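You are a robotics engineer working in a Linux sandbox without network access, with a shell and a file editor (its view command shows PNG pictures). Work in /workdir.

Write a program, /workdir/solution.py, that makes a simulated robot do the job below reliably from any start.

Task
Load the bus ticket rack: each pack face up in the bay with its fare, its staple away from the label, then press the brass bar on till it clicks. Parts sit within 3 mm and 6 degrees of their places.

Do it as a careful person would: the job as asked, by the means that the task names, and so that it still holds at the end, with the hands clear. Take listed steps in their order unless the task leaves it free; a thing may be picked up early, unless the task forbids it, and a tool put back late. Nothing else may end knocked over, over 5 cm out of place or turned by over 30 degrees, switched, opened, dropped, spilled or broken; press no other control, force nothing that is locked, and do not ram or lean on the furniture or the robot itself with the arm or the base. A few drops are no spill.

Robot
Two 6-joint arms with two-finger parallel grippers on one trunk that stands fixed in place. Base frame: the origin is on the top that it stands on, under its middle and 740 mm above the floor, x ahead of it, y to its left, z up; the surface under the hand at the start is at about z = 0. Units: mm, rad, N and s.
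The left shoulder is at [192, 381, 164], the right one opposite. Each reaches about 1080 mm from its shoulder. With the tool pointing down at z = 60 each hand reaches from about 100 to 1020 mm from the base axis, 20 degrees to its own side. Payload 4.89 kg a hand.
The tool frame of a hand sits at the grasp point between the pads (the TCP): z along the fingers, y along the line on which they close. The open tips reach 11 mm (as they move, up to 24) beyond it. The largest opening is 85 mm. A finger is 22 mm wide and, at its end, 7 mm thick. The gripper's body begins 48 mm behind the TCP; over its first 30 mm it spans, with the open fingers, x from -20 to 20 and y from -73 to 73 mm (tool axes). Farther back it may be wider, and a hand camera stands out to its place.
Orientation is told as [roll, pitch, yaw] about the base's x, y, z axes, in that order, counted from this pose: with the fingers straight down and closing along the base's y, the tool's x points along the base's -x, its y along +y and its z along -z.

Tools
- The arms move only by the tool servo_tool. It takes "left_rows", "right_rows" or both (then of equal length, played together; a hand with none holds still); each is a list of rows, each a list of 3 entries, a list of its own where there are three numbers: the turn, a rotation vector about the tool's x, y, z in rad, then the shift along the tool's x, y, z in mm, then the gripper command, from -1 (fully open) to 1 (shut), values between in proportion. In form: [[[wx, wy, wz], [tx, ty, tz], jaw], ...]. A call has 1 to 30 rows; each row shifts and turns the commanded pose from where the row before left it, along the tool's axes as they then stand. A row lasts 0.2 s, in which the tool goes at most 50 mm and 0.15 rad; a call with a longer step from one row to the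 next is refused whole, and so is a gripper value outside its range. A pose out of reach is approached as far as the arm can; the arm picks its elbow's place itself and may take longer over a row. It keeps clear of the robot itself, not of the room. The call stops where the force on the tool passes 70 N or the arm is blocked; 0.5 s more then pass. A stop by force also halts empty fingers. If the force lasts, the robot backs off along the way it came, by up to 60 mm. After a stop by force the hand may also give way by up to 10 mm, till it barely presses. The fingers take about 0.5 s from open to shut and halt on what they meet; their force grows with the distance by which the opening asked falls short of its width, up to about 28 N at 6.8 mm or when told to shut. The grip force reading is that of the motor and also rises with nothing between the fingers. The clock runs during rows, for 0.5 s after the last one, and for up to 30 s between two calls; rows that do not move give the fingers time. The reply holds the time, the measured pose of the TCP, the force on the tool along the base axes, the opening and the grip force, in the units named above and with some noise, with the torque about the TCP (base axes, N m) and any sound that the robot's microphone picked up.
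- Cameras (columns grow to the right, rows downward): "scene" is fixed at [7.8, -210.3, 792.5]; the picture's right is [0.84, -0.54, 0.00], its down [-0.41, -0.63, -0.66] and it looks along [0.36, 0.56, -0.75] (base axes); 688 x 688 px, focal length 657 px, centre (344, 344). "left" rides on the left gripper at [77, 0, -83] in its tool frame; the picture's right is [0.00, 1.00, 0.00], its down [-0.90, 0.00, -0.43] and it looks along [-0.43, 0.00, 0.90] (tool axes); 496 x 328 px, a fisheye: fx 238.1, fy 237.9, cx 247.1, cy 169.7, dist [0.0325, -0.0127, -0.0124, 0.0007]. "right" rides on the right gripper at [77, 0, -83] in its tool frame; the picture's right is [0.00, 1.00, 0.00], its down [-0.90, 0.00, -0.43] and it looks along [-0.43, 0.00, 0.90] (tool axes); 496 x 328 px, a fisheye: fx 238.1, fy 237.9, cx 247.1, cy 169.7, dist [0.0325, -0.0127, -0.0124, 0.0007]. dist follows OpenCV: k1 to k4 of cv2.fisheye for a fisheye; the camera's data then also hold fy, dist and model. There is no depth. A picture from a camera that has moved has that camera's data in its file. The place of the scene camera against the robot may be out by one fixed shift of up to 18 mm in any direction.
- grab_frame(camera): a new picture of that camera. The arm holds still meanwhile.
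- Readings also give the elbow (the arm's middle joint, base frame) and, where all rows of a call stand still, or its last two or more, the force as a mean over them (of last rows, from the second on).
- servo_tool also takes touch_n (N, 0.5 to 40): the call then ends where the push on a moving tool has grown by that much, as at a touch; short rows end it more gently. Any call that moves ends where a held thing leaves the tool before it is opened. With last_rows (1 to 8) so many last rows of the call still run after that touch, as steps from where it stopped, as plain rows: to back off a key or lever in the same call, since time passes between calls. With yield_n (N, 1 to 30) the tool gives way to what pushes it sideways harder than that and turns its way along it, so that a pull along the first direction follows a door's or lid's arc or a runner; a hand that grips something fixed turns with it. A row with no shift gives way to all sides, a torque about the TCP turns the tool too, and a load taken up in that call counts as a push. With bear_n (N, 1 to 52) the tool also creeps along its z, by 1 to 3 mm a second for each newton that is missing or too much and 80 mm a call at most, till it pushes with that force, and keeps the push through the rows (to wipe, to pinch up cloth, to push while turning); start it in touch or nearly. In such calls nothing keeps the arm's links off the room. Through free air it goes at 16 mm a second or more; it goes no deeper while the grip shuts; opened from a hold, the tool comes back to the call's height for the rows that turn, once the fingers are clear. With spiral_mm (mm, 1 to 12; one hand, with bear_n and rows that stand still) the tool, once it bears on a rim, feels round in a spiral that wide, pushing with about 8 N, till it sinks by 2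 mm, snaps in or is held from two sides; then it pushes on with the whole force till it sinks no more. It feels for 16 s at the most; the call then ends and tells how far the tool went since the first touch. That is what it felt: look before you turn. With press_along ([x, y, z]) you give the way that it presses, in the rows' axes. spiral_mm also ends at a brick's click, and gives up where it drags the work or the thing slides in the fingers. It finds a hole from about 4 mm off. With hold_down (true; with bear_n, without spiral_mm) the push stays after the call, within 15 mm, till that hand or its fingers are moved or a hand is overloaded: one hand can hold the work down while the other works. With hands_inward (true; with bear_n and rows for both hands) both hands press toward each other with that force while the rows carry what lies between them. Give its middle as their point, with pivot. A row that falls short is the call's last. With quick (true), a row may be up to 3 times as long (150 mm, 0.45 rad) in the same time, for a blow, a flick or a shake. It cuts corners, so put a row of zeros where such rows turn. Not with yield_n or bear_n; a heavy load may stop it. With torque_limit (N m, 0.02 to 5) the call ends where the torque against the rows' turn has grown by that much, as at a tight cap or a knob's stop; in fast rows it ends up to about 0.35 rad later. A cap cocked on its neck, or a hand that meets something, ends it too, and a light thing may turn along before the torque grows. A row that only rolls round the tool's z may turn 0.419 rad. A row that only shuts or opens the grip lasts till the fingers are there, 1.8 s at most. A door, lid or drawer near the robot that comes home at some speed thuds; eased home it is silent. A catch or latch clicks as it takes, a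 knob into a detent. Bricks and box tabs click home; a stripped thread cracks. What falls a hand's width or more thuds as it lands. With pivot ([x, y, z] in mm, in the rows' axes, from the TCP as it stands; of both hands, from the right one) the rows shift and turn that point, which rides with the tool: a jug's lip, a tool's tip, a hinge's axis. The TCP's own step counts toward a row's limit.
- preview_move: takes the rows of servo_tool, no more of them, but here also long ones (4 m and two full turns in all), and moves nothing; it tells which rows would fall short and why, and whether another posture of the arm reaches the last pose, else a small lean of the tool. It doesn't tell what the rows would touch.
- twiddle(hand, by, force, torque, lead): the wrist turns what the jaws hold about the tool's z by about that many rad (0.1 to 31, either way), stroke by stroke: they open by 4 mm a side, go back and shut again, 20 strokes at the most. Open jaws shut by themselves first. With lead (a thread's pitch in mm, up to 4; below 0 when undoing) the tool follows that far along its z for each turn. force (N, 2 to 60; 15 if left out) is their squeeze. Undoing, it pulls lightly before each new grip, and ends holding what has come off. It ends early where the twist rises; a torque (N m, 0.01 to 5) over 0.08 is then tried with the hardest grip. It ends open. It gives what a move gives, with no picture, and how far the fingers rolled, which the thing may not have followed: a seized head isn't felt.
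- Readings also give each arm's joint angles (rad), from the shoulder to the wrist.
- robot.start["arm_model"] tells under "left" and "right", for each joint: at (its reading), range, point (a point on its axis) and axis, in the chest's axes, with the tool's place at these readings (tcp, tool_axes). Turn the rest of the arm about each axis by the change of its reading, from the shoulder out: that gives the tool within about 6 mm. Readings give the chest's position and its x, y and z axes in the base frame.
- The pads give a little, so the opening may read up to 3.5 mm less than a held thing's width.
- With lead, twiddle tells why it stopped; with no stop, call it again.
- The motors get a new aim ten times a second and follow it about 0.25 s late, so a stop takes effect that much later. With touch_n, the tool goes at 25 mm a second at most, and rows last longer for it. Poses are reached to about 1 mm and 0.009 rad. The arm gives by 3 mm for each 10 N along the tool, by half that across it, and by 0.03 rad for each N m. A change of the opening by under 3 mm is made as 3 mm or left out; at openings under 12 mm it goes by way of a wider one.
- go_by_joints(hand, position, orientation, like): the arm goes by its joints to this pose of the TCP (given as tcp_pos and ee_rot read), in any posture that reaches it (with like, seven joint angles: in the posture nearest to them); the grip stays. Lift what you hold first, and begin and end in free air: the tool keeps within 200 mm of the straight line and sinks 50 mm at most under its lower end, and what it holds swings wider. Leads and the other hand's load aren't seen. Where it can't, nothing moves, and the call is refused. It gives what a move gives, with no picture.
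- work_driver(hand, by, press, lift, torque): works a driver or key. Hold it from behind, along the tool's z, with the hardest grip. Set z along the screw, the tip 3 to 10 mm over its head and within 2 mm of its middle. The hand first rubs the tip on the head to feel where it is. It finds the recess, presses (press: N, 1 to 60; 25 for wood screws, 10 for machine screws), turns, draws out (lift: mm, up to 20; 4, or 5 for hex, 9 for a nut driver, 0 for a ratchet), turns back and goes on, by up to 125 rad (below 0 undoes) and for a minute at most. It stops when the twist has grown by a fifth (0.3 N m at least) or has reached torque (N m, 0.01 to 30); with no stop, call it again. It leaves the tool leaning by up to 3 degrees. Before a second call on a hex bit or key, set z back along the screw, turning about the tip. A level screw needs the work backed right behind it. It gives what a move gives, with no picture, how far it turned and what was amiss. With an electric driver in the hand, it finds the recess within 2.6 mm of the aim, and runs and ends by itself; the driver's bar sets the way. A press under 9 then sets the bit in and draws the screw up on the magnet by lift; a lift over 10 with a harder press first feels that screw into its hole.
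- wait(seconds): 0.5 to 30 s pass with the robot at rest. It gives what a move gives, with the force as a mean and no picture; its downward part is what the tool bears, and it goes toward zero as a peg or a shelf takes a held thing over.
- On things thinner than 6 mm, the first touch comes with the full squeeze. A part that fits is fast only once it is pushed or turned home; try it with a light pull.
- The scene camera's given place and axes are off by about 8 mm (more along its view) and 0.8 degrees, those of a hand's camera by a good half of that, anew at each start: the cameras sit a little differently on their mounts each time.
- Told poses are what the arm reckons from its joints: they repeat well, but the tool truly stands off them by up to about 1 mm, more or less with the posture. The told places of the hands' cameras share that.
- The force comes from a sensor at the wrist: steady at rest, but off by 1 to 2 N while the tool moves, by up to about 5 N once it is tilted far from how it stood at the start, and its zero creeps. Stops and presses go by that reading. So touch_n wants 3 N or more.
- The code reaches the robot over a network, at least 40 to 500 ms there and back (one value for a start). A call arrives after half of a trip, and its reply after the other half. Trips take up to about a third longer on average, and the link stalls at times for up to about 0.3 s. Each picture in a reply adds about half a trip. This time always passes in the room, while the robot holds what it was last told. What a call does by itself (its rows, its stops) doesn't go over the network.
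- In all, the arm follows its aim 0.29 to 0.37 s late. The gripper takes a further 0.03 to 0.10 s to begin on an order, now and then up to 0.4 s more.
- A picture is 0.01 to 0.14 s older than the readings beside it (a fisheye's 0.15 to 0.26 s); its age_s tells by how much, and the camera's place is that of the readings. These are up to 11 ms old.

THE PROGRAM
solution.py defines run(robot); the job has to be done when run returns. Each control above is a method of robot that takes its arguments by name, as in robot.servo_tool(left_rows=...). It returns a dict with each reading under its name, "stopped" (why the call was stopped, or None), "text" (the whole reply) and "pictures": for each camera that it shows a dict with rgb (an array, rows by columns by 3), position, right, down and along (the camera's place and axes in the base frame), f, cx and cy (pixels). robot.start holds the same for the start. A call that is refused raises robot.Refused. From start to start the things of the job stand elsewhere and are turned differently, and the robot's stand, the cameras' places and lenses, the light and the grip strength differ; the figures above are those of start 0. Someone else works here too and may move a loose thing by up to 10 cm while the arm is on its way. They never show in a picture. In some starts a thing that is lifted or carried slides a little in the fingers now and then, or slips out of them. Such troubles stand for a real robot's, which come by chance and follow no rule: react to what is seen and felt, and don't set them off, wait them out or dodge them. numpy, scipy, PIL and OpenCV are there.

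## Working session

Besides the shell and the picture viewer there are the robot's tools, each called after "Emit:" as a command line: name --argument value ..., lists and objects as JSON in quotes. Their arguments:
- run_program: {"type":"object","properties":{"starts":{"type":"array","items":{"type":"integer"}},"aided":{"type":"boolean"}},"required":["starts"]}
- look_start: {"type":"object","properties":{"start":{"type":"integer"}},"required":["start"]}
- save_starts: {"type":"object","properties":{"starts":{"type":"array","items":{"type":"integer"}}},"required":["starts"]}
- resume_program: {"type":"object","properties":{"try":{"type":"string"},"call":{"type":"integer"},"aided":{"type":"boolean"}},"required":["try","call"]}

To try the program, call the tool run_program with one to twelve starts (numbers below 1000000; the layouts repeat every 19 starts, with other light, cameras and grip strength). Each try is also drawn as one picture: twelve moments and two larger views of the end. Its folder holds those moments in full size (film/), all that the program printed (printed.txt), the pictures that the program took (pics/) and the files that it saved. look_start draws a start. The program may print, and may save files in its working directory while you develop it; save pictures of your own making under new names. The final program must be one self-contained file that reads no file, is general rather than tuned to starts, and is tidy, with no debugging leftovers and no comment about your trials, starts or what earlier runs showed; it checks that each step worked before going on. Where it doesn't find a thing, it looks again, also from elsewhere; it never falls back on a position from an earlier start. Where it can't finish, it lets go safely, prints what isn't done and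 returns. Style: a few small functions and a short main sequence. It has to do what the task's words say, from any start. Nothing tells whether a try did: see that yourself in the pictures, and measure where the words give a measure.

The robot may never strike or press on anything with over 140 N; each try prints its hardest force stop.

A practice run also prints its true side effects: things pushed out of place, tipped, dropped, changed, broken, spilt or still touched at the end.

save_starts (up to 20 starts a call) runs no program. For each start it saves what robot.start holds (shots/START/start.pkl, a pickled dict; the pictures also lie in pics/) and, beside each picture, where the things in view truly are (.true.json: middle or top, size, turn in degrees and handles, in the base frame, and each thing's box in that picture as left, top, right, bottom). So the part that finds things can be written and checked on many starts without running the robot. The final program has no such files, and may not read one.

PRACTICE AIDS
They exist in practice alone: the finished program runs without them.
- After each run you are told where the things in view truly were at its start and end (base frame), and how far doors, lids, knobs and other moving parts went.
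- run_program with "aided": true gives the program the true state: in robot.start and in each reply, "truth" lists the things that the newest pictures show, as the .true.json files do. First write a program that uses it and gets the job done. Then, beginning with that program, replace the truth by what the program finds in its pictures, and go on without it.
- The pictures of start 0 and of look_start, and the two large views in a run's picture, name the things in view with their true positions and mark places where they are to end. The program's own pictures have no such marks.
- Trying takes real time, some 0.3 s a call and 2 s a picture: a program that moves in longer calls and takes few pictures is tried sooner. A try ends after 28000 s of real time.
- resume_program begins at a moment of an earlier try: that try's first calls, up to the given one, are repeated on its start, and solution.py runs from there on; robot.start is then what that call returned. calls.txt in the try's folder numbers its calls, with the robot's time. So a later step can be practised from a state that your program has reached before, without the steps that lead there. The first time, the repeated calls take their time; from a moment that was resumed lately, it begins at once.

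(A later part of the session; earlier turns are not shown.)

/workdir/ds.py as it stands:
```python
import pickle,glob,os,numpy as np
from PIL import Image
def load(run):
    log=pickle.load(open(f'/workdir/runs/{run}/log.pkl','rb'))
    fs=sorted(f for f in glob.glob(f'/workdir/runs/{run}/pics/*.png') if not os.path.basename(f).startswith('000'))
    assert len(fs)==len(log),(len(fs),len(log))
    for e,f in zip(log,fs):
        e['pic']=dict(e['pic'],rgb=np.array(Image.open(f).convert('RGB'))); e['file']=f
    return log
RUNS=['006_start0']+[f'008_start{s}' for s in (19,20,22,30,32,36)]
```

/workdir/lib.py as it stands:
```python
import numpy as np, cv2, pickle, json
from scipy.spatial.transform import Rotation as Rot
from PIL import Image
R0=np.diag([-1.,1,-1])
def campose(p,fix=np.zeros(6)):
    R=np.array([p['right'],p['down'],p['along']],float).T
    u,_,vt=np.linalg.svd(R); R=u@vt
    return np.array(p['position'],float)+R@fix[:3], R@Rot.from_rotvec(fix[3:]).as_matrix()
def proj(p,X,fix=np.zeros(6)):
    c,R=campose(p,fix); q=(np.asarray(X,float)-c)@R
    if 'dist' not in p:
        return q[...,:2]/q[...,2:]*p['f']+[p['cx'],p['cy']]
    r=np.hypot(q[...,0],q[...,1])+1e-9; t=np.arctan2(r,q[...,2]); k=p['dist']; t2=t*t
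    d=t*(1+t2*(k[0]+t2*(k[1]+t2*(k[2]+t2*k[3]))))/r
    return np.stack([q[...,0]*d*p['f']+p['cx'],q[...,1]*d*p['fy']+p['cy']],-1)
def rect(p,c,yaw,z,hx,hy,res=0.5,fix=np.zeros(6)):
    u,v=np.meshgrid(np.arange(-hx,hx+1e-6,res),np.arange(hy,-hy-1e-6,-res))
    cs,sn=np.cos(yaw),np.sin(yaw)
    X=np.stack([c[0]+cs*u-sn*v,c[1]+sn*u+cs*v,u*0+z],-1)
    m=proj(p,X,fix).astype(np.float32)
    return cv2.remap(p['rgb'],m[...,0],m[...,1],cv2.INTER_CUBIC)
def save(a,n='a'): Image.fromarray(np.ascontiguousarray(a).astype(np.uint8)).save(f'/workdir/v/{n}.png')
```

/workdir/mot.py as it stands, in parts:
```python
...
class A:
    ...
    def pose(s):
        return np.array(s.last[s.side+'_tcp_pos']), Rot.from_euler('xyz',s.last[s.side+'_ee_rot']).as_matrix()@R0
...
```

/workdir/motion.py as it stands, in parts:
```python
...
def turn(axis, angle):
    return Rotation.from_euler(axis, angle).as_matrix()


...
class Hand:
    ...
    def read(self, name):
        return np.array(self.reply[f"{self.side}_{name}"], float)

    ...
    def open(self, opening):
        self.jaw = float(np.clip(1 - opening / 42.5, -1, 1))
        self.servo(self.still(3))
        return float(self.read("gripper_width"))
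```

View /workdir/v/a.png

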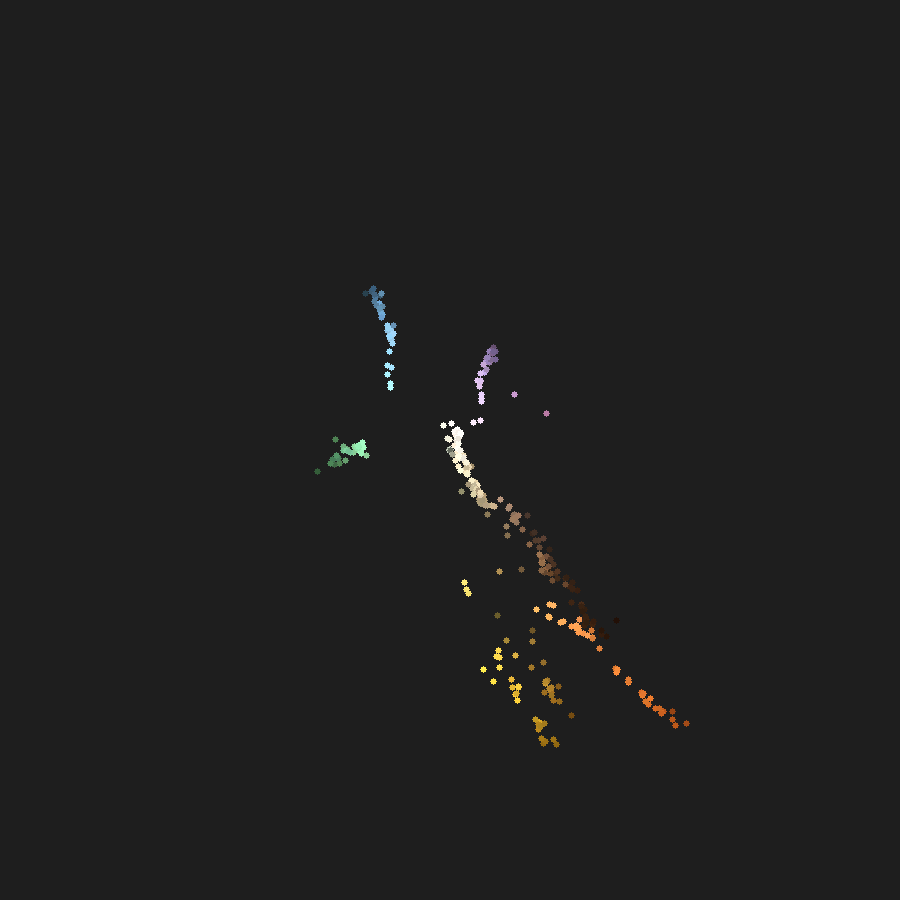

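```bash
cd /workdir && python3 -c "
from ds import *
from lib import *
rows=[]
for r in RUNS[1:]:
    L=load(r); S=[e for e in L if e['tag']=='survey']
    rows.append(np.hstack([L[0]['pic']['rgb'],S[1]['pic']['rgb'],S[3]['pic']['rgb']]))
save(np.vstack(rows[:4]))
"
```

```text
(no output)
```

View /workdir/v/a.png

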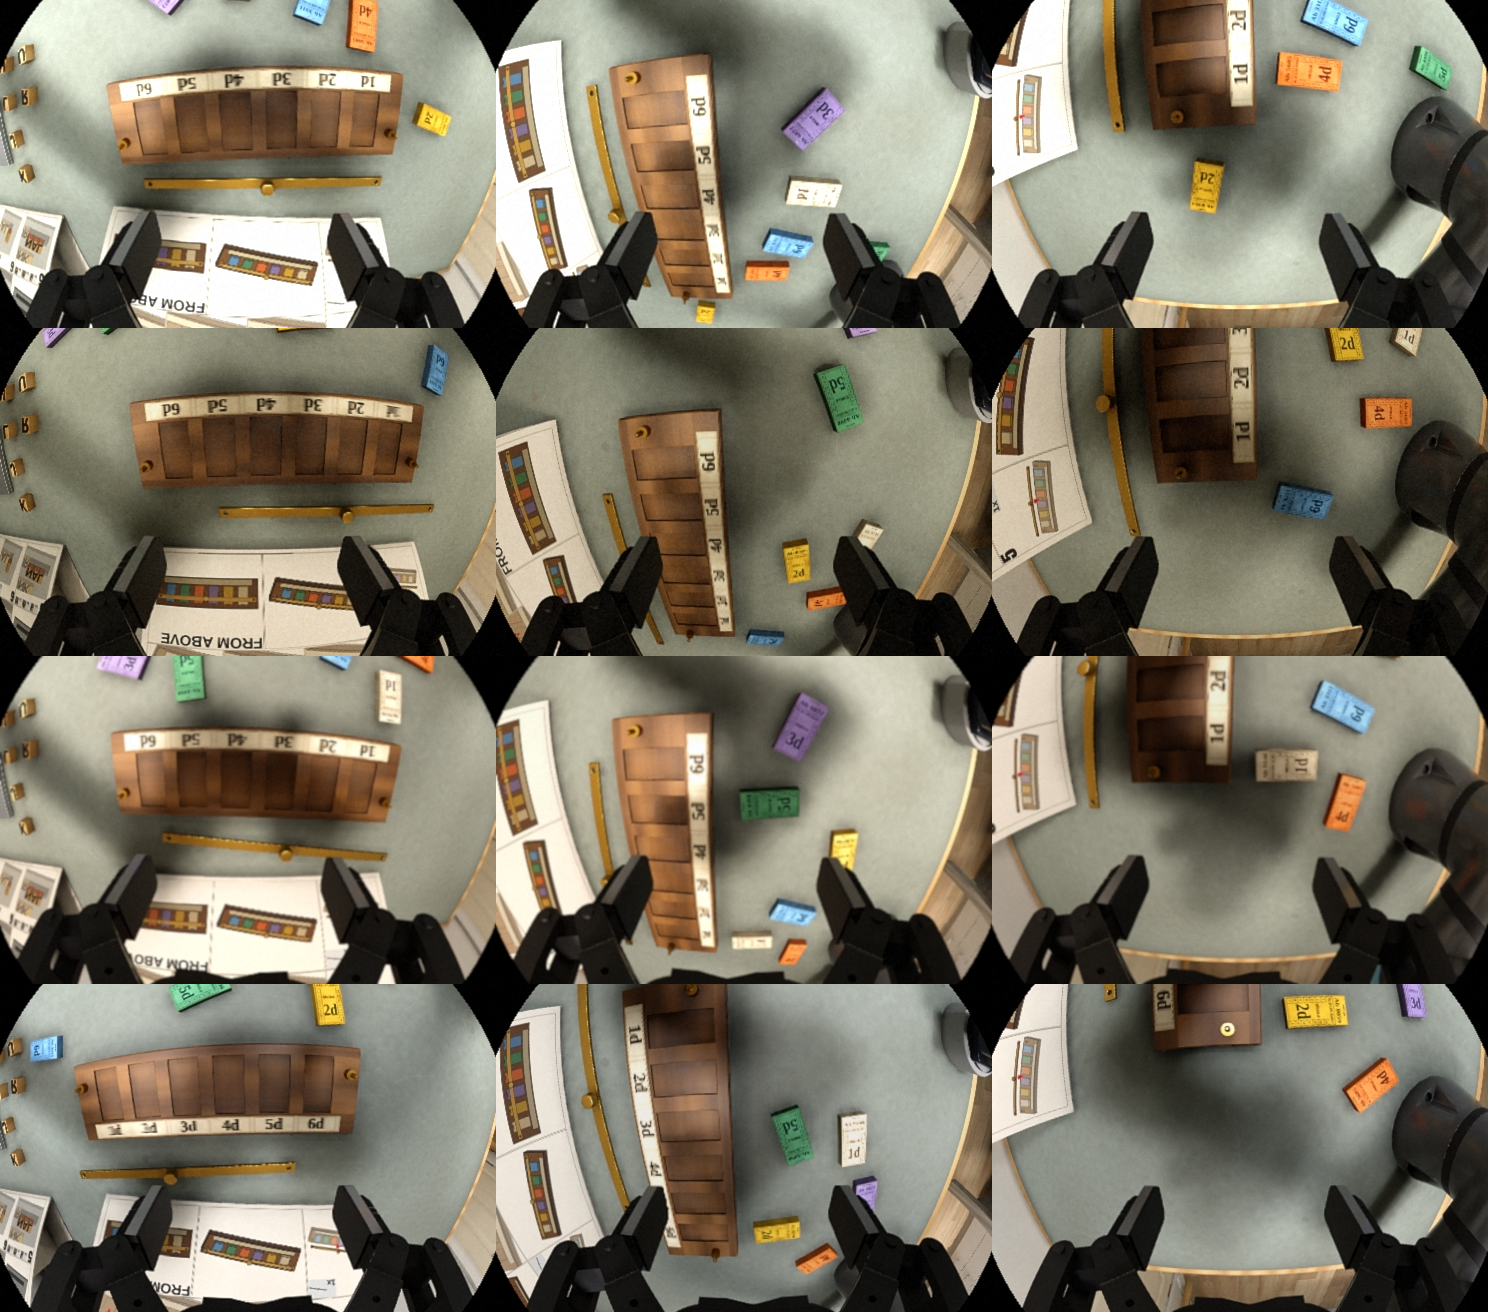

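```bash
cd /workdir
cat > t.py <<'E'
from ds import *
from lib import *
COL=['cream','yellow','purple','orange','green','blue']
def tint(rgb):
    lg=np.log(cv2.GaussianBlur(rgb.astype(np.float32),(0,0),1.0)+12)
    ab=np.dstack([lg[...,0]-lg[...,1],lg[...,1]-lg[...,2]])
    lum=rgb.max(2)
    ok=(lum>50)&(lum<235)
    t=np.array([-.01,.11])
    for r in (.15,.08,.05):
        t=np.median(ab[ok&(np.linalg.norm(ab-t,axis=2)<r)],0)
    return ab-t,t
S={n:[] for n in COL+['wood','label','brass','table']}
for r in RUNS:
    L=load(r); T=[]
    for e in L:
        p=e['pic']; ab,t0=tint(p['rgb']); T.append(t0)
        if e['tag'] not in('survey','rack0','cal') and not e['tag'].startswith('hover'): continue
        def med(t,hx,hy,z,ox=0):
            a=np.radians(t['yaw']+90); u,v=np.meshgrid(np.linspace(-hx,hx,21)+ox,np.linspace(-hy,hy,11))
            X=np.stack([t['centre'][0]+u*np.cos(a)-v*np.sin(a),t['centre'][1]+u*np.sin(a)+v*np.cos(a),u*0+z],-1)
            m=proj(p,X).reshape(-1,2)
            ok=(np.hypot(m[:,0]-247,m[:,1]-170)<235)&(m[:,1]>2)&(m[:,1]<325)&~((m[:,1]>205)&(abs(m[:,0]-247)>30))
            if ok.mean()<.9: return None
            i=m[ok,1].round().astype(int),m[ok,0].round().astype(int)
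            return np.r_[np.median(ab[i],0),np.median(p['rgb'][i],0)]
        for n in COL:
            t=e['truth'].get(n+' ticket pack')
            if t and t['centre'][2]==7:
                c=med(t,22,8,14)
                if c is not None: S[n].append(c)
        t=e['truth']['ticket rack']
        for n,a in (('wood',(3,40,24,-20)),('label',(4,60,24,-39))):
            c=med(t,*a)
            if c is not None: S[n].append(c)
        c=med(e['truth']['keeper bar'],1,80,5)
        if c is not None: S['brass'].append(c)
    T=np.array(T); print(r,np.median(T,0).round(3),T.std(0).round(3))
for n,A in S.items():
    if not A: continue
    A=np.array(A); h=np.degrees(np.arctan2(A[:,1],A[:,0])); s=np.hypot(A[:,0],A[:,1])
    if n=='blue': h%=360
    print(n,len(A),'hue',np.percentile(h,[0,10,50,90,100]).round(),'sat',np.percentile(s,[0,10,50,90,100]).round(2),'max',np.percentile(A[:,2:].max(1),[0,10,50,90,100]).round())
for c in S['cream']: print(c.round(2).tolist(),end=' ')
E
python3 t.py
```

```text
006_start0 [0.029 0.129] [0.012 0.007]
008_start19 [-0.032  0.093] [0.004 0.005]
008_start20 [0.007 0.164] [0.003 0.004]
008_start22 [0.017 0.118] [0.001 0.003]
008_start30 [-0.032  0.056] [0.001 0.003]
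008_start32 [-0.021  0.136] [0.001 0.005]
008_start36 [-0.044  0.097] [0.014 0.004]
cream 31 hue [-68. -50.  29.  45.  52.] sat [0.04 0.05 0.09 0.18 0.24] max [101. 146. 236. 255. 255.]
yellow 40 hue [72. 76. 78. 82. 84.] sat [0.38 0.68 1.07 1.31 1.32] max [131. 147. 221. 254. 255.]
purple 31 hue [-68. -67. -66. -64. -59.] sat [0.22 0.33 0.43 0.49 0.5 ] max [ 84. 106. 203. 254. 255.]
orange 45 hue [46. 47. 49. 51. 55.] sat [0.6  0.66 0.8  1.09 1.14] max [124. 181. 226. 255. 255.]
green 31 hue [147. 151. 156. 157. 159.] sat [0.4  0.43 0.48 0.57 0.62] max [ 71. 110. 187. 235. 248.]
blue 40 hue [205. 215. 221. 222. 223.] sat [0.34 0.38 0.46 0.52 0.55] max [ 68. 116. 210. 251. 255.]
wood 104 hue [ 1. 27. 35. 40. 45.] sat [0.23 0.29 0.42 0.54 0.57] max [ 27.  43.  90. 150. 186.]
label 69 hue [-134.  -34.   41.   47.   50.] sat [0.03 0.04 0.14 0.2  0.23] max [127. 142. 201. 255. 255.]
brass 40 hue [50. 55. 68. 70. 71.] sat [0.01 0.2  0.78 0.99 1.11] max [ 69.  82. 147. 177. 205.]
[0.05, 0.0, 254.0, 232.0, 204.0] [0.05, -0.01, 253.0, 231.0, 205.0] [0.06, 0.0, 248.0, 227.0, 195.0] [0.06, 0.03, 250.0, 226.0, 190.0] [0.13, 0.12, 159.0, 134.0, 103.0] [0.04, -0.03, 255.0, 254.0, 237.0] [0.03, -0.08, 255.0, 255.0, 251.0] [0.04, -0.05, 255.0, 255.0, 244.0] [0.07, 0.05, 248.0, 236.0, 202.0] [0.13, 0.11, 192.0, 174.0, 140.0] [0.09, 0.04, 222.0, 202.0, 163.0] [0.08, 0.04, 230.0, 210.0, 171.0] [0.07, 0.03, 230.0, 211.0, 173.0] [0.13, 0.11, 151.0, 130.0, 95.0] [0.04, 0.03, 249.0, 234.0, 202.0] [0.03, 0.04, 248.0, 234.0, 196.0] [0.12, 0.12, 147.0, 127.0, 97.0] [0.12, 0.12, 146.0, 126.0, 96.0] [0.06, 0.02, 255.0, 249.0, 231.0] [0.07, 0.03, 245.0, 236.0, 216.0] [0.07, 0.02, 235.0, 227.0, 210.0] [0.04, 0.01, 255.0, 254.0, 238.0] [0.12, 0.1, 210.0, 192.0, 164.0] [0.11, 0.08, 236.0, 216.0, 172.0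] [0.1, 0.07, 221.0, 203.0, 162.0] [0.15, 0.16, 134.0, 117.0, 84.0] [0.16, 0.19, 101.0, 87.0, 59.0] [0.05, -0.07, 255.0, 255.0, 249.0] [0.04, -0.07, 254.0, 255.0, 249.0] [0.12, 0.11, 162.0, 149.0, 118.0] [0.14, 0.13, 136.0, 123.0, 97.0] 
```

```bash
cd /workdir && cat > head.py <<'E'
"""Loads the bus ticket rack: six packs into their bays, then the brass bar onto its posts."""
import cv2
import numpy as np
from scipy.optimize import least_squares, minimize
from scipy.spatial.transform import Rotation

# A pose is (x, y, z, yaw, pitch, roll) in mm and rad. A pack's x points to its staple,
# the rack's x away from its label, the bar's x across it.
FARES = ("cream", "yellow", "purple", "orange", "green", "blue")
HUES = {"yellow": (78, 0.45), "purple": (-66, 0.2), "orange": (49, 0.58), "green": (156, 0.25),
        "blue": (-140, 0.25), "brass": (68, 0.4), "wood": (35, 0.18)}
PACK = np.array([32.0, 16.0, 7.0])
RACK = np.array([51.7, 174.0, 24.0])
BAR = np.array([7.0, 169.0, 2.5])
CORNERS = np.array([(x, y, z) for x in (-1, 1) for y in (-1, 1) for z in (-1, 1)])


def wrap(angle, period=2 * np.pi):
    return (angle + period / 2) % period - period / 2


def unit(angle):
    return np.array([np.cos(angle), np.sin(angle)])


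def ramp(value, low, high):
    return np.clip((value - low) / (high - low), 0, 1)


def pose_of(x=0.0, y=0.0, z=0.0, yaw=0.0, pitch=0.0, roll=0.0):
    return np.array([x, y, z, yaw, pitch, roll], float)


def axes(pose):
    return Rotation.from_euler("ZYX", pose[3:]).as_matrix()


def placed(points, pose):
    return np.asarray(points) @ axes(pose).T + pose[:3]


def compose(outer, inner):
    return np.r_[placed(inner[:3], outer), Rotation.from_matrix(axes(outer) @ axes(inner)).as_euler("ZYX")]


def relative(pose, origin):
    back = axes(origin).T
    return np.r_[back @ (pose - origin)[:3], Rotation.from_matrix(back @ axes(pose)).as_euler("ZYX")]


def grid(xs, ys, z):
    x, y = np.meshgrid(xs, ys, indexing="ij")
    return np.dstack([x, y, np.full(x.shape, z)])
E
cat > vis.py <<'E'


class View:
    """A hand camera's picture. The mount is the camera's own shift and turn, shared by its views."""

    def __init__(self, picture, mount, tool, opening):
        self.data, self.mount, self.tool, self.opening = picture, mount, tool, opening
        self.rgb = picture["rgb"].astype(np.float32)
        self.turn = Rotation.from_matrix(np.column_stack([picture[k] for k in ("right", "down", "along")]))
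        self.soft = cv2.GaussianBlur(self.rgb, (0, 0), 0.8)
        chroma = -np.diff(np.log(self.soft + 12), axis=2)
        lit = chroma[(self.soft.max(2) > 50) & (self.soft.max(2) < 235)]
        table = np.array([-0.01, 0.11])
        for radius in (0.15, 0.08, 0.05):
            near = lit[np.linalg.norm(lit - table, axis=1) < radius]
            table = np.median(near, axis=0) if len(near) else table
        self.chroma = (chroma - table).astype(np.float32)

    def eye(self):
        return np.array(self.data["position"]) + self.turn.apply(self.mount[:3])

    def project(self, points):
        ray = (points - self.eye()) @ (self.turn * Rotation.from_rotvec(self.mount[3:])).as_matrix()
        off = np.hypot(ray[..., 0], ray[..., 1]) + 1e-9
        angle = np.arctan2(off, ray[..., 2])
        scale = angle * np.polyval([*self.data["dist"][::-1], 1], np.minimum(angle, 1.2) ** 2) / off
        return ray[..., :2] * scale[..., None] * [self.data["f"], self.data["fy"]] + [self.data["cx"], self.data["cy"]]

    def sees(self, points):
        """Which points lie within the picture and not behind a finger."""
        pixels = self.project(points)
        inside = np.all((pixels > 4) & (pixels < np.array(self.rgb.shape[1::-1]) - 5), axis=-1)
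        inside &= np.linalg.norm(pixels - [self.data["cx"], self.data["cy"]], axis=-1) < self.data["f"]
        eye = relative(pose_of(*self.eye()), self.tool)[:3]
        ray = (points - self.eye()) @ axes(self.tool)
        for x in (-13, 0, 13, 22):
            share = (x - eye[0]) / np.maximum(ray[..., 0], 1e-6)
            below_tips = -(eye[2] + share * ray[..., 2]) - tip_reach(self.opening)
            aside = np.abs(eye[1] + share * ray[..., 1]) - self.opening / 2
            inside &= ~((share < 1) & (below_tips < 1.5) & (aside > -1) | (share < 1) & (below_tips < -55))
        return inside

    def sample(self, image, pixels):
        flat = pixels.reshape(len(pixels), -1, 2).astype(np.float32)
        values = cv2.remap(image, flat, None, cv2.INTER_CUBIC, borderMode=cv2.BORDER_REPLICATE)
        return values.reshape(pixels.shape[:-1] + image.shape[2:])

    def likeness(self, colour):
        """How well each pixel shows the colour, from 0 to 1."""
        red, yellow = np.moveaxis(self.chroma, 2, 0)
        strength = np.hypot(red, yellow)
        if colour == "cream":
            glare = ramp(self.soft.min(2), 190, 240)
            warm = ramp(red + 0.1 * glare, 0.035, 0.065) * ramp(yellow + 0.12 * glare, -0.05, -0.01)
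            return warm * ramp(strength, 0.34, 0.26)
        hue, least = HUES[colour]
        astray = np.abs(wrap(np.degrees(np.arctan2(yellow, red)) - hue, 360))
        spread = 8 if 40 < hue < 90 else 20
        return ramp(strength, 0.75 * least, 1.15 * least) * ramp(astray, 2 * spread, spread)


def tip_reach(opening):
    return np.interp(opening, [0, 18, 32, 44, 64, 85], [24.1, 24.3, 23.3, 21.8, 17.8, 11.0])


def survey(views, colour, z):
    """The colour's likeness over the table as seen from above, in cells of 2 mm."""
    points = grid(np.arange(0, 640, 2.0), np.arange(-280, 720, 2.0), z)
    total, weight = 0.0, 1e-6
    for view in views:
        ray = view.eye() - points
        steep = view.sees(points) * (ray[..., 2] / np.linalg.norm(ray, axis=2)) ** 6
        total = total + steep * view.sample(view.likeness(colour), view.project(points))
        weight = weight + steep
    return points, (total / weight).astype(np.float32)


def search(views, colour, half, z, skip=()):
    """The best place for a flat oblong of that colour and half size, and how well it matches."""
    points, chart = survey(views, colour, z)
    span = np.arange(-max(half[:2]) - 14, max(half[:2]) + 15, 2.0)
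    cells = grid(span, span, 0.0)
    allowed = np.ones(chart.shape, bool)
    for place in skip:
        allowed &= np.linalg.norm(points[..., :2] - place[:2], axis=2) > 25
    best = (-1.0, None)
    for yaw in np.arange(-np.pi / 2, np.pi / 2, 4 / max(half)):
        beyond = (np.abs(cells @ axes(pose_of(yaw=yaw))) - half)[..., :2].max(2)
        core, ring = ramp(beyond, 1, -1), (beyond > 2) & (beyond < 10)
        match = cv2.filter2D(chart, -1, core / core.sum() - ring / ring.sum(), borderType=cv2.BORDER_CONSTANT) * allowed
        at = np.unravel_index(match.argmax(), match.shape)
        if match[at] > best[0]:
            best = float(match[at]), pose_of(*points[at], yaw)
    return best
E
cat > dv.py <<'E'
exec(open('/workdir/head.py').read()+open('/workdir/vis.py').read())
from ds import load,RUNS
from lib import save
def views(run):
    L=load(run); M={'left':np.zeros(6),'right':np.zeros(6)}
    for e in L:
        s=e['side']; r=e['reply']
        e['v']=View(e['pic'],M[s],np.r_[r[s+'_tcp_pos'],r[s+'_ee_rot'][::-1]],r[s+'_gripper_width'])
    return L,M
def true(e,n):
    t=e['truth'][n]; return pose_of(*t['centre'],wrap(np.radians(t['yaw']+90)))
def show(p): return np.r_[p[:3],np.degrees(p[3:])].round(2).tolist()
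E
cat > t.py <<'E'
from dv import *
import time
ims=[]
for r in RUNS:
    L,M=views(r); S=[e for e in L if e['tag']=='survey']; V=[L[0]['v']]+[e['v'] for e in S]
    t0=time.time(); out=[]
    for c,n,h,z in [(c,c+' ticket pack',PACK,12) for c in FARES]+[('wood','ticket rack',RACK,24),('brass','keeper bar',BAR,5)]:
        s,p=search(V,c,h,z); t=true(S[-1],n); out.append(f"{c} {s:.2f} {np.hypot(*(p-t)[:2]):.0f} {np.degrees(wrap(p[3]-t[3],np.pi)):.0f}")
    print(r,out,round(time.time()-t0,1))
    ch=np.dstack([survey(V,c,12)[1] for c in('cream','brass','wood')]); ims.append(np.clip(ch*255,0,255).transpose(1,0,2)[::-1])
save(np.vstack([np.hstack(ims[:4]),np.hstack(ims[4:]+[ims[0]*0])]))
E
python3 t.py
```

```text
006_start0 ['cream 0.83 2 1', 'yellow 0.91 3 2', 'purple 0.91 2 5', 'orange 0.90 2 -2', 'green 0.87 7 1', 'blue 0.90 4 -2', 'wood 0.80 3 1', 'brass 0.88 1 -0'] 9.3
008_start19 ['cream 0.92 4 1', 'yellow 0.85 4 2', 'purple 0.89 4 -2', 'orange 0.84 3 -2', 'green 0.87 4 1', 'blue 0.90 4 -2', 'wood 0.69 6 -1', 'brass 0.67 5 -0'] 7.7
008_start20 ['cream 0.59 7 3', 'yellow 0.94 8 2', 'purple 0.96 7 -3', 'orange 0.91 10 1', 'green 0.93 8 -4', 'blue 0.83 6 1', 'wood 0.72 8 -1', 'brass 0.73 5 -0'] 6.8
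008_start22 ['cream 0.69 9 0', 'yellow 0.86 11 1', 'purple 0.83 8 2', 'orange 0.73 9 2', 'green 0.79 7 -2', 'blue 0.90 9 1', 'wood 0.76 9 -1', 'brass 0.50 10 0'] 7.8
008_start30 ['cream 0.90 8 -3', 'yellow 0.85 5 1', 'purple 0.85 6 2', 'orange 0.89 6 -2', 'green 0.90 7 0', 'blue 0.94 7 -1', 'wood 0.80 8 -0', 'brass 0.88 6 1'] 9.2
008_start32 ['cream 0.73 8 -0', 'yellow 0.84 8 2', 'purple 0.83 10 -4', 'orange 0.73 9 1', 'green 0.85 7 4', 'blue 0.83 8 -1', 'wood 0.77 12 -1', 'brass 0.80 11 -0'] 6.9
008_start36 ['cream 0.86 9 -2', 'yellow 0.77 7 -2', 'purple 0.86 9 3', 'orange 0.80 10 2', 'green 0.87 10 3', 'blue 0.92 10 2', 'wood 0.74 9 -1', 'brass 0.73 7 -0'] 7.3
```

View /workdir/v/a.png

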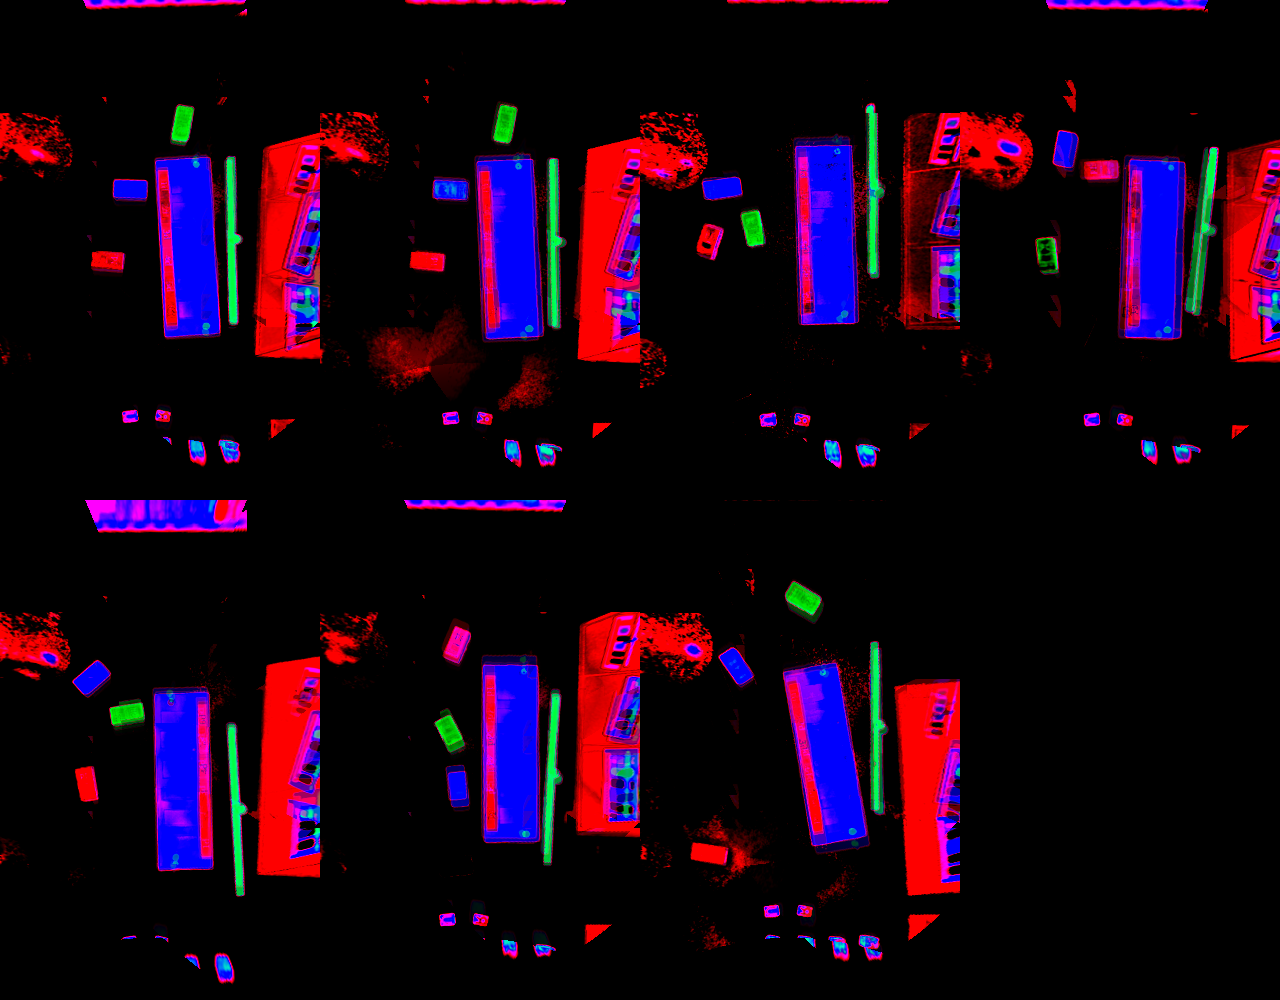

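```bash
cd /workdir && python3 - <<'E'
s=open('vis.py').read()
s=s.replace('''            glare = ramp(self.soft.min(2), 190, 240)
            warm = ramp(red + 0.1 * glare, 0.035, 0.065) * ramp(yellow + 0.12 * glare, -0.05, -0.01)
            return warm * ramp(strength, 0.34, 0.26)
''','''            level = self.soft[..., 1]
            glare, shade = ramp(self.soft.min(2), 190, 240), ramp(level, 130, 60)
            warm = ramp(red + 0.1 * glare - 0.05 * shade, 0.035, 0.065) * ramp(yellow + 0.12 * glare, -0.05, -0.01)
            return warm * ramp(strength - 0.08 * shade, 0.32, 0.25) * ramp(level, 35, 55)
''')
s+='''

def outline(xs, ys, z, contrast, wall=np.inf):
    """Points along an oblong's sides: place, outward normal, colour step and how far its wall may show."""
    rows = []
    for x in np.arange(xs[0] + 4, xs[1] - 3, 6.0):
        rows += [(x, ys[0], z, 0, -1, 0), (x, ys[1], z, 0, 1, 0)]
    for y in np.arange(ys[0] + 4, ys[1] - 3, 6.0):
        rows += [(xs[0], y, z, -1, 0, 0), (xs[1], y, z, 1, 0, 0)]
    return np.array([(*row, *contrast, wall) for row in rows])


RACK_EDGES = np.vstack(
    [outline((-49, -28.45), (-155.4, 155.4), 0, (0.33, 0.33, 0.33)), outline((-51.7, 51.7), (-174, 174), 0, (1, -1, 0), -0.5)]
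    + [outline((-25, 40.5), (y - 16.75, y + 16.75), 0, (-0.33, -0.33, -0.33), -2) for y in range(-125, 126, 50)])
BAR_EDGES = outline((-7, 7), (-169, 169), 2.5, (0.5, 0.5, -1))


def find_edges(view, edges, pose, reach):
    """Looks across each edge for its step; gives the points, where they show, their normals and the count looked for."""
    points, outward = placed(edges[:, :3], pose), edges[:, 3:6] @ axes(pose).T
    pixels = view.project(points)
    along = view.project(points + np.cross(outward, axes(pose)[:, 2])) - pixels
    along /= np.linalg.norm(along, axis=1, keepdims=True)
    across = along[:, ::-1] * [1, -1]
    across *= np.sign(np.sum((view.project(points + outward) - pixels) * across, axis=1))[:, None]
    wall = np.sum((view.project(points - [0, 0, 4]) - pixels) * across, axis=1)
    steps = np.arange(-reach - 1, reach + 1.1, 0.25)
    taps = steps[:, None, None] * across[:, None, None] + np.arange(-2, 3)[:, None] * along[:, None, None]
    profile = np.einsum("nstc,nc->ns", view.sample(view.rgb, pixels[:, None, None] + taps), edges[:, 6:9]) / 5
    drop = profile[:, :-6] - profile[:, 6:]
    at = drop[:, 1:-1].argmax(1)
    before, peak, after = (drop[np.arange(len(at)), at + k] for k in range(3))
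    offset = steps[at + 4] + 0.25 * np.clip((before - after) / (2 * (before - 2 * peak + after) - 1e-9), -1, 1)
    wanted = view.sees(points) & (wall < edges[:, 9])
    found = wanted & (peak > np.maximum(5, np.maximum(before, after) - 1e-6))
    return edges[found, :3], (pixels + offset[:, None] * across)[found], across[found], wanted.sum()


def fit_edges(views, edges, pose, free=(0, 1, 3), reaches=(8, 5, 3, 2), calibrate=False):
    """Refines the free parts of a pose, and the mount if asked; also gives the share of the edges that agree."""
    pose, free, mount = pose.copy(), list(free), views[0].mount
    scale = np.array([1, 1, 1, 0.01, 0.01, 0.01])

    def misses(change):
        pose[free] = first[free] + change[:len(free)] * scale[free]
        if calibrate:
            mount[:] = change[-6:] * scale
        return np.concatenate([np.sum((seen - view.project(placed(points, pose))) * across, axis=1)
                               for view, (points, seen, across, _) in zip(views, matches)] + [0.05 * change])

    first = pose.copy()
    change = np.r_[np.zeros(len(free)), mount / scale] if calibrate else np.zeros(len(free))
    for reach in reaches:
        matches = [find_edges(view, edges, pose, reach) for view in views]
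        change = least_squares(misses, change, loss="cauchy", f_scale=reach / 5, diff_step=None).x
        agree = np.abs(misses(change)[:-len(change)]) < 1
    return pose, agree.sum() / max(sum(match[3] for match in matches), 40)
'''
open('vis.py','w').write(s)
E
cat > t.py <<'E'
from dv import *
import time,pickle
MM={}
for r in RUNS:
    L,M=views(r)
    for side in M:
        I=[i for i,e in enumerate(L) if e['tag']=='rack0' and e['side']==side]
        for i in I[:1]:
            t0=time.time()
            V=[e['v'] for e in L[i:i+7]]; t=true(L[i],'ticket rack')
            s,p=search(V[:1],'wood',RACK,24)
            C=[fit_edges(V[:1],RACK_EDGES,p+pose_of(yaw=f),free=(0,1,2,3)) for f in (0,np.pi)]
            p=max(C,key=lambda c:c[1])[0]; p[2]=24
            q,a=fit_edges(V,RACK_EDGES,p,reaches=(14,10,6,4,3,2,2),calibrate=True)
            print(r,side,round(s,2),[round(c[1],2) for c in C],'agree',round(a,2),'err',show(wrap(q-t,np.array([1e9]*3+[2*np.pi]*3))),'mount',show(M[side]),round(time.time()-t0,1))
            o=[fit_edges([v],RACK_EDGES,q) for v in V]
            print('    ',[(*(x-q)[:2].round(2).tolist(),round(float(np.degrees(x[3]-q[3])),2),round(float(a),2)) for x,a in o])
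    MM[r]=M
pickle.dump(MM,open('v/mounts.pkl','wb'))
E
python3 t.py
```

```text
006_start0 left 0.76 [np.float64(0.98), np.float64(0.48)] agree 0.91 err [-0.71, -0.08, 1.0, -0.06, 0.0, 0.0] mount [3.11, -2.91, -2.22, -0.48, -0.26, -0.2] 3.2
     [(-0.17, -0.18, 0.03, 0.99), (0.09, 0.02, 0.0, 0.83), (-0.02, 0.05, 0.1, 0.86), (-0.06, 0.16, -0.0, 0.91), (-0.05, -0.13, 0.11, 0.91), (0.06, 0.2, 0.0, 0.92), (0.09, -0.52, -0.1, 0.89)]
006_start0 right 0.84 [np.float64(0.98), np.float64(0.46)] agree 0.93 err [-0.06, 0.07, 1.0, -0.03, 0.0, 0.0] mount [-4.76, 0.75, -1.34, -0.34, 0.7, 0.76] 3.5
     [(-0.09, -0.11, 0.03, 0.99), (-0.18, 0.02, 0.02, 0.94), (0.07, -0.01, 0.02, 0.96), (0.08, 0.1, -0.02, 0.96), (-0.18, -0.18, 0.08, 0.89), (0.09, 0.28, 0.01, 0.93), (0.05, -0.2, -0.03, 0.93)]
008_start19 left 0.7 [np.float64(0.98), np.float64(0.47)] agree 0.92 err [0.7, 0.03, 1.0, -0.04, 0.0, 0.0] mount [1.29, -0.16, 6.33, -0.14, 0.58, -0.43] 2.7
     [(-0.0, -0.03, 0.03, 0.98), (-0.17, 0.18, 0.01, 0.87), (0.05, 0.18, 0.03, 0.93), (0.02, -0.14, 0.02, 0.94), (-0.25, -0.18, 0.15, 0.91), (0.08, 0.15, -0.03, 0.92), (0.06, -0.08, -0.05, 0.92)]
008_start19 right 0.78 [np.float64(0.96), np.float64(0.48)] agree 0.95 err [-0.12, -0.63, 1.0, 0.03, 0.0, 0.0] mount [0.77, 0.4, 5.86, -0.34, 0.39, -0.48] 3.2
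     [(0.16, 0.0, 0.01, 0.96), (0.02, -0.14, 0.01, 0.98), (-0.05, -0.04, 0.02, 0.97), (-0.05, 0.1, 0.02, 0.99), (-0.18, 0.02, -0.14, 0.9), (0.11, -0.01, -0.01, 0.93), (0.1, 0.02, -0.01, 0.94)]
008_start20 right 0.76 [np.float64(0.91), np.float64(0.48)] agree 0.91 err [-0.42, 0.03, 1.0, -0.34, 0.0, 0.0] mount [-3.15, 3.52, 8.85, -0.01, 0.33, -0.02] 5.5
     [(-0.07, 0.02, 0.04, 0.91), (-0.18, -0.05, 0.03, 0.96), (0.06, -0.11, -0.0, 0.94), (0.06, 0.19, -0.0, 0.98), (0.08, -0.01, -0.08, 0.86), (0.07, 0.18, -0.09, 0.88), (0.05, -0.4, 0.03, 0.89)]
008_start22 right 0.86 [np.float64(0.98), np.float64(0.47)] agree 0.92 err [-1.08, 0.31, 1.0, -0.55, 0.0, 0.0] mount [3.59, 5.49, 2.96, -0.42, 0.4, -0.42] 2.5
     [(-0.04, -0.03, 0.01, 0.99), (0.17, -0.13, 0.01, 0.9), (-0.1, 0.01, 0.02, 0.9), (-0.06, 0.27, -0.02, 0.97), (-0.22, 0.05, 0.05, 0.93), (0.13, -0.18, 0.04, 0.91), (0.05, -0.49, -0.03, 0.89)]
008_start30 right 0.89 [np.float64(0.64), np.float64(0.98)] agree 0.91 err [0.11, 0.23, 1.0, 0.18, 0.0, 0.0] mount [-2.26, 4.7, -0.1, -0.31, -0.04, -0.02] 2.5
     [(0.11, -0.07, 0.04, 0.98), (-0.0, 0.07, 0.02, 0.9), (0.17, -0.17, 0.06, 0.89), (-0.03, 0.11, 0.03, 0.92), (0.11, -0.0, 0.02, 0.82), (-0.05, -0.01, -0.01, 0.93), (-0.04, 0.04, -0.08, 0.92)]
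008_start32 right 0.86 [np.float64(0.99), np.float64(0.46)] agree 0.93 err [0.38, -0.22, 1.0, -0.52, 0.0, 0.0] mount [-3.55, 5.03, 2.99, -0.55, -0.04, -0.63] 4.4
     [(-0.1, -0.12, 0.04, 0.99), (-0.06, -0.11, 0.02, 0.91), (0.02, 0.18, 0.0, 0.96), (-0.0, 0.17, 0.03, 0.97), (0.09, -0.1, -0.11, 0.92), (0.14, 0.17, -0.02, 0.92), (0.02, -0.63, -0.05, 0.91)]
008_start36 left 0.74 [np.float64(1.0), np.float64(0.5)] agree 0.9 err [-0.41, -1.24, 1.0, -0.5, 0.0, 0.0] mount [4.48, 2.25, -9.15, -0.11, 0.09, -0.28] 4.4
     [(-0.07, -0.56, 0.01, 0.99), (0.12, 0.04, -0.0, 0.84), (0.05, -0.07, 0.09, 0.96), (-0.24, 0.78, 0.09, 0.87), (0.31, 0.04, -0.26, 0.87), (0.02, 0.26, -0.06, 0.94), (0.11, -0.25, -0.09, 0.91)]
008_start36 right 0.85 [np.float64(1.0), np.float64(0.5)] agree 0.93 err [0.2, 0.01, 1.0, -0.52, 0.0, 0.0] mount [3.62, -6.03, -5.03, 0.25, -0.19, 0.11] 3.2
     [(-0.09, 0.19, 0.04, 0.99), (0.06, 0.1, 0.0, 0.89), (-0.03, -0.18, -0.02, 0.96), (-0.08, 0.07, 0.01, 0.95), (-0.04, -0.28, 0.07, 0.92), (0.05, 0.27, -0.02, 0.89), (0.01, -0.14, -0.02, 0.93)]
```

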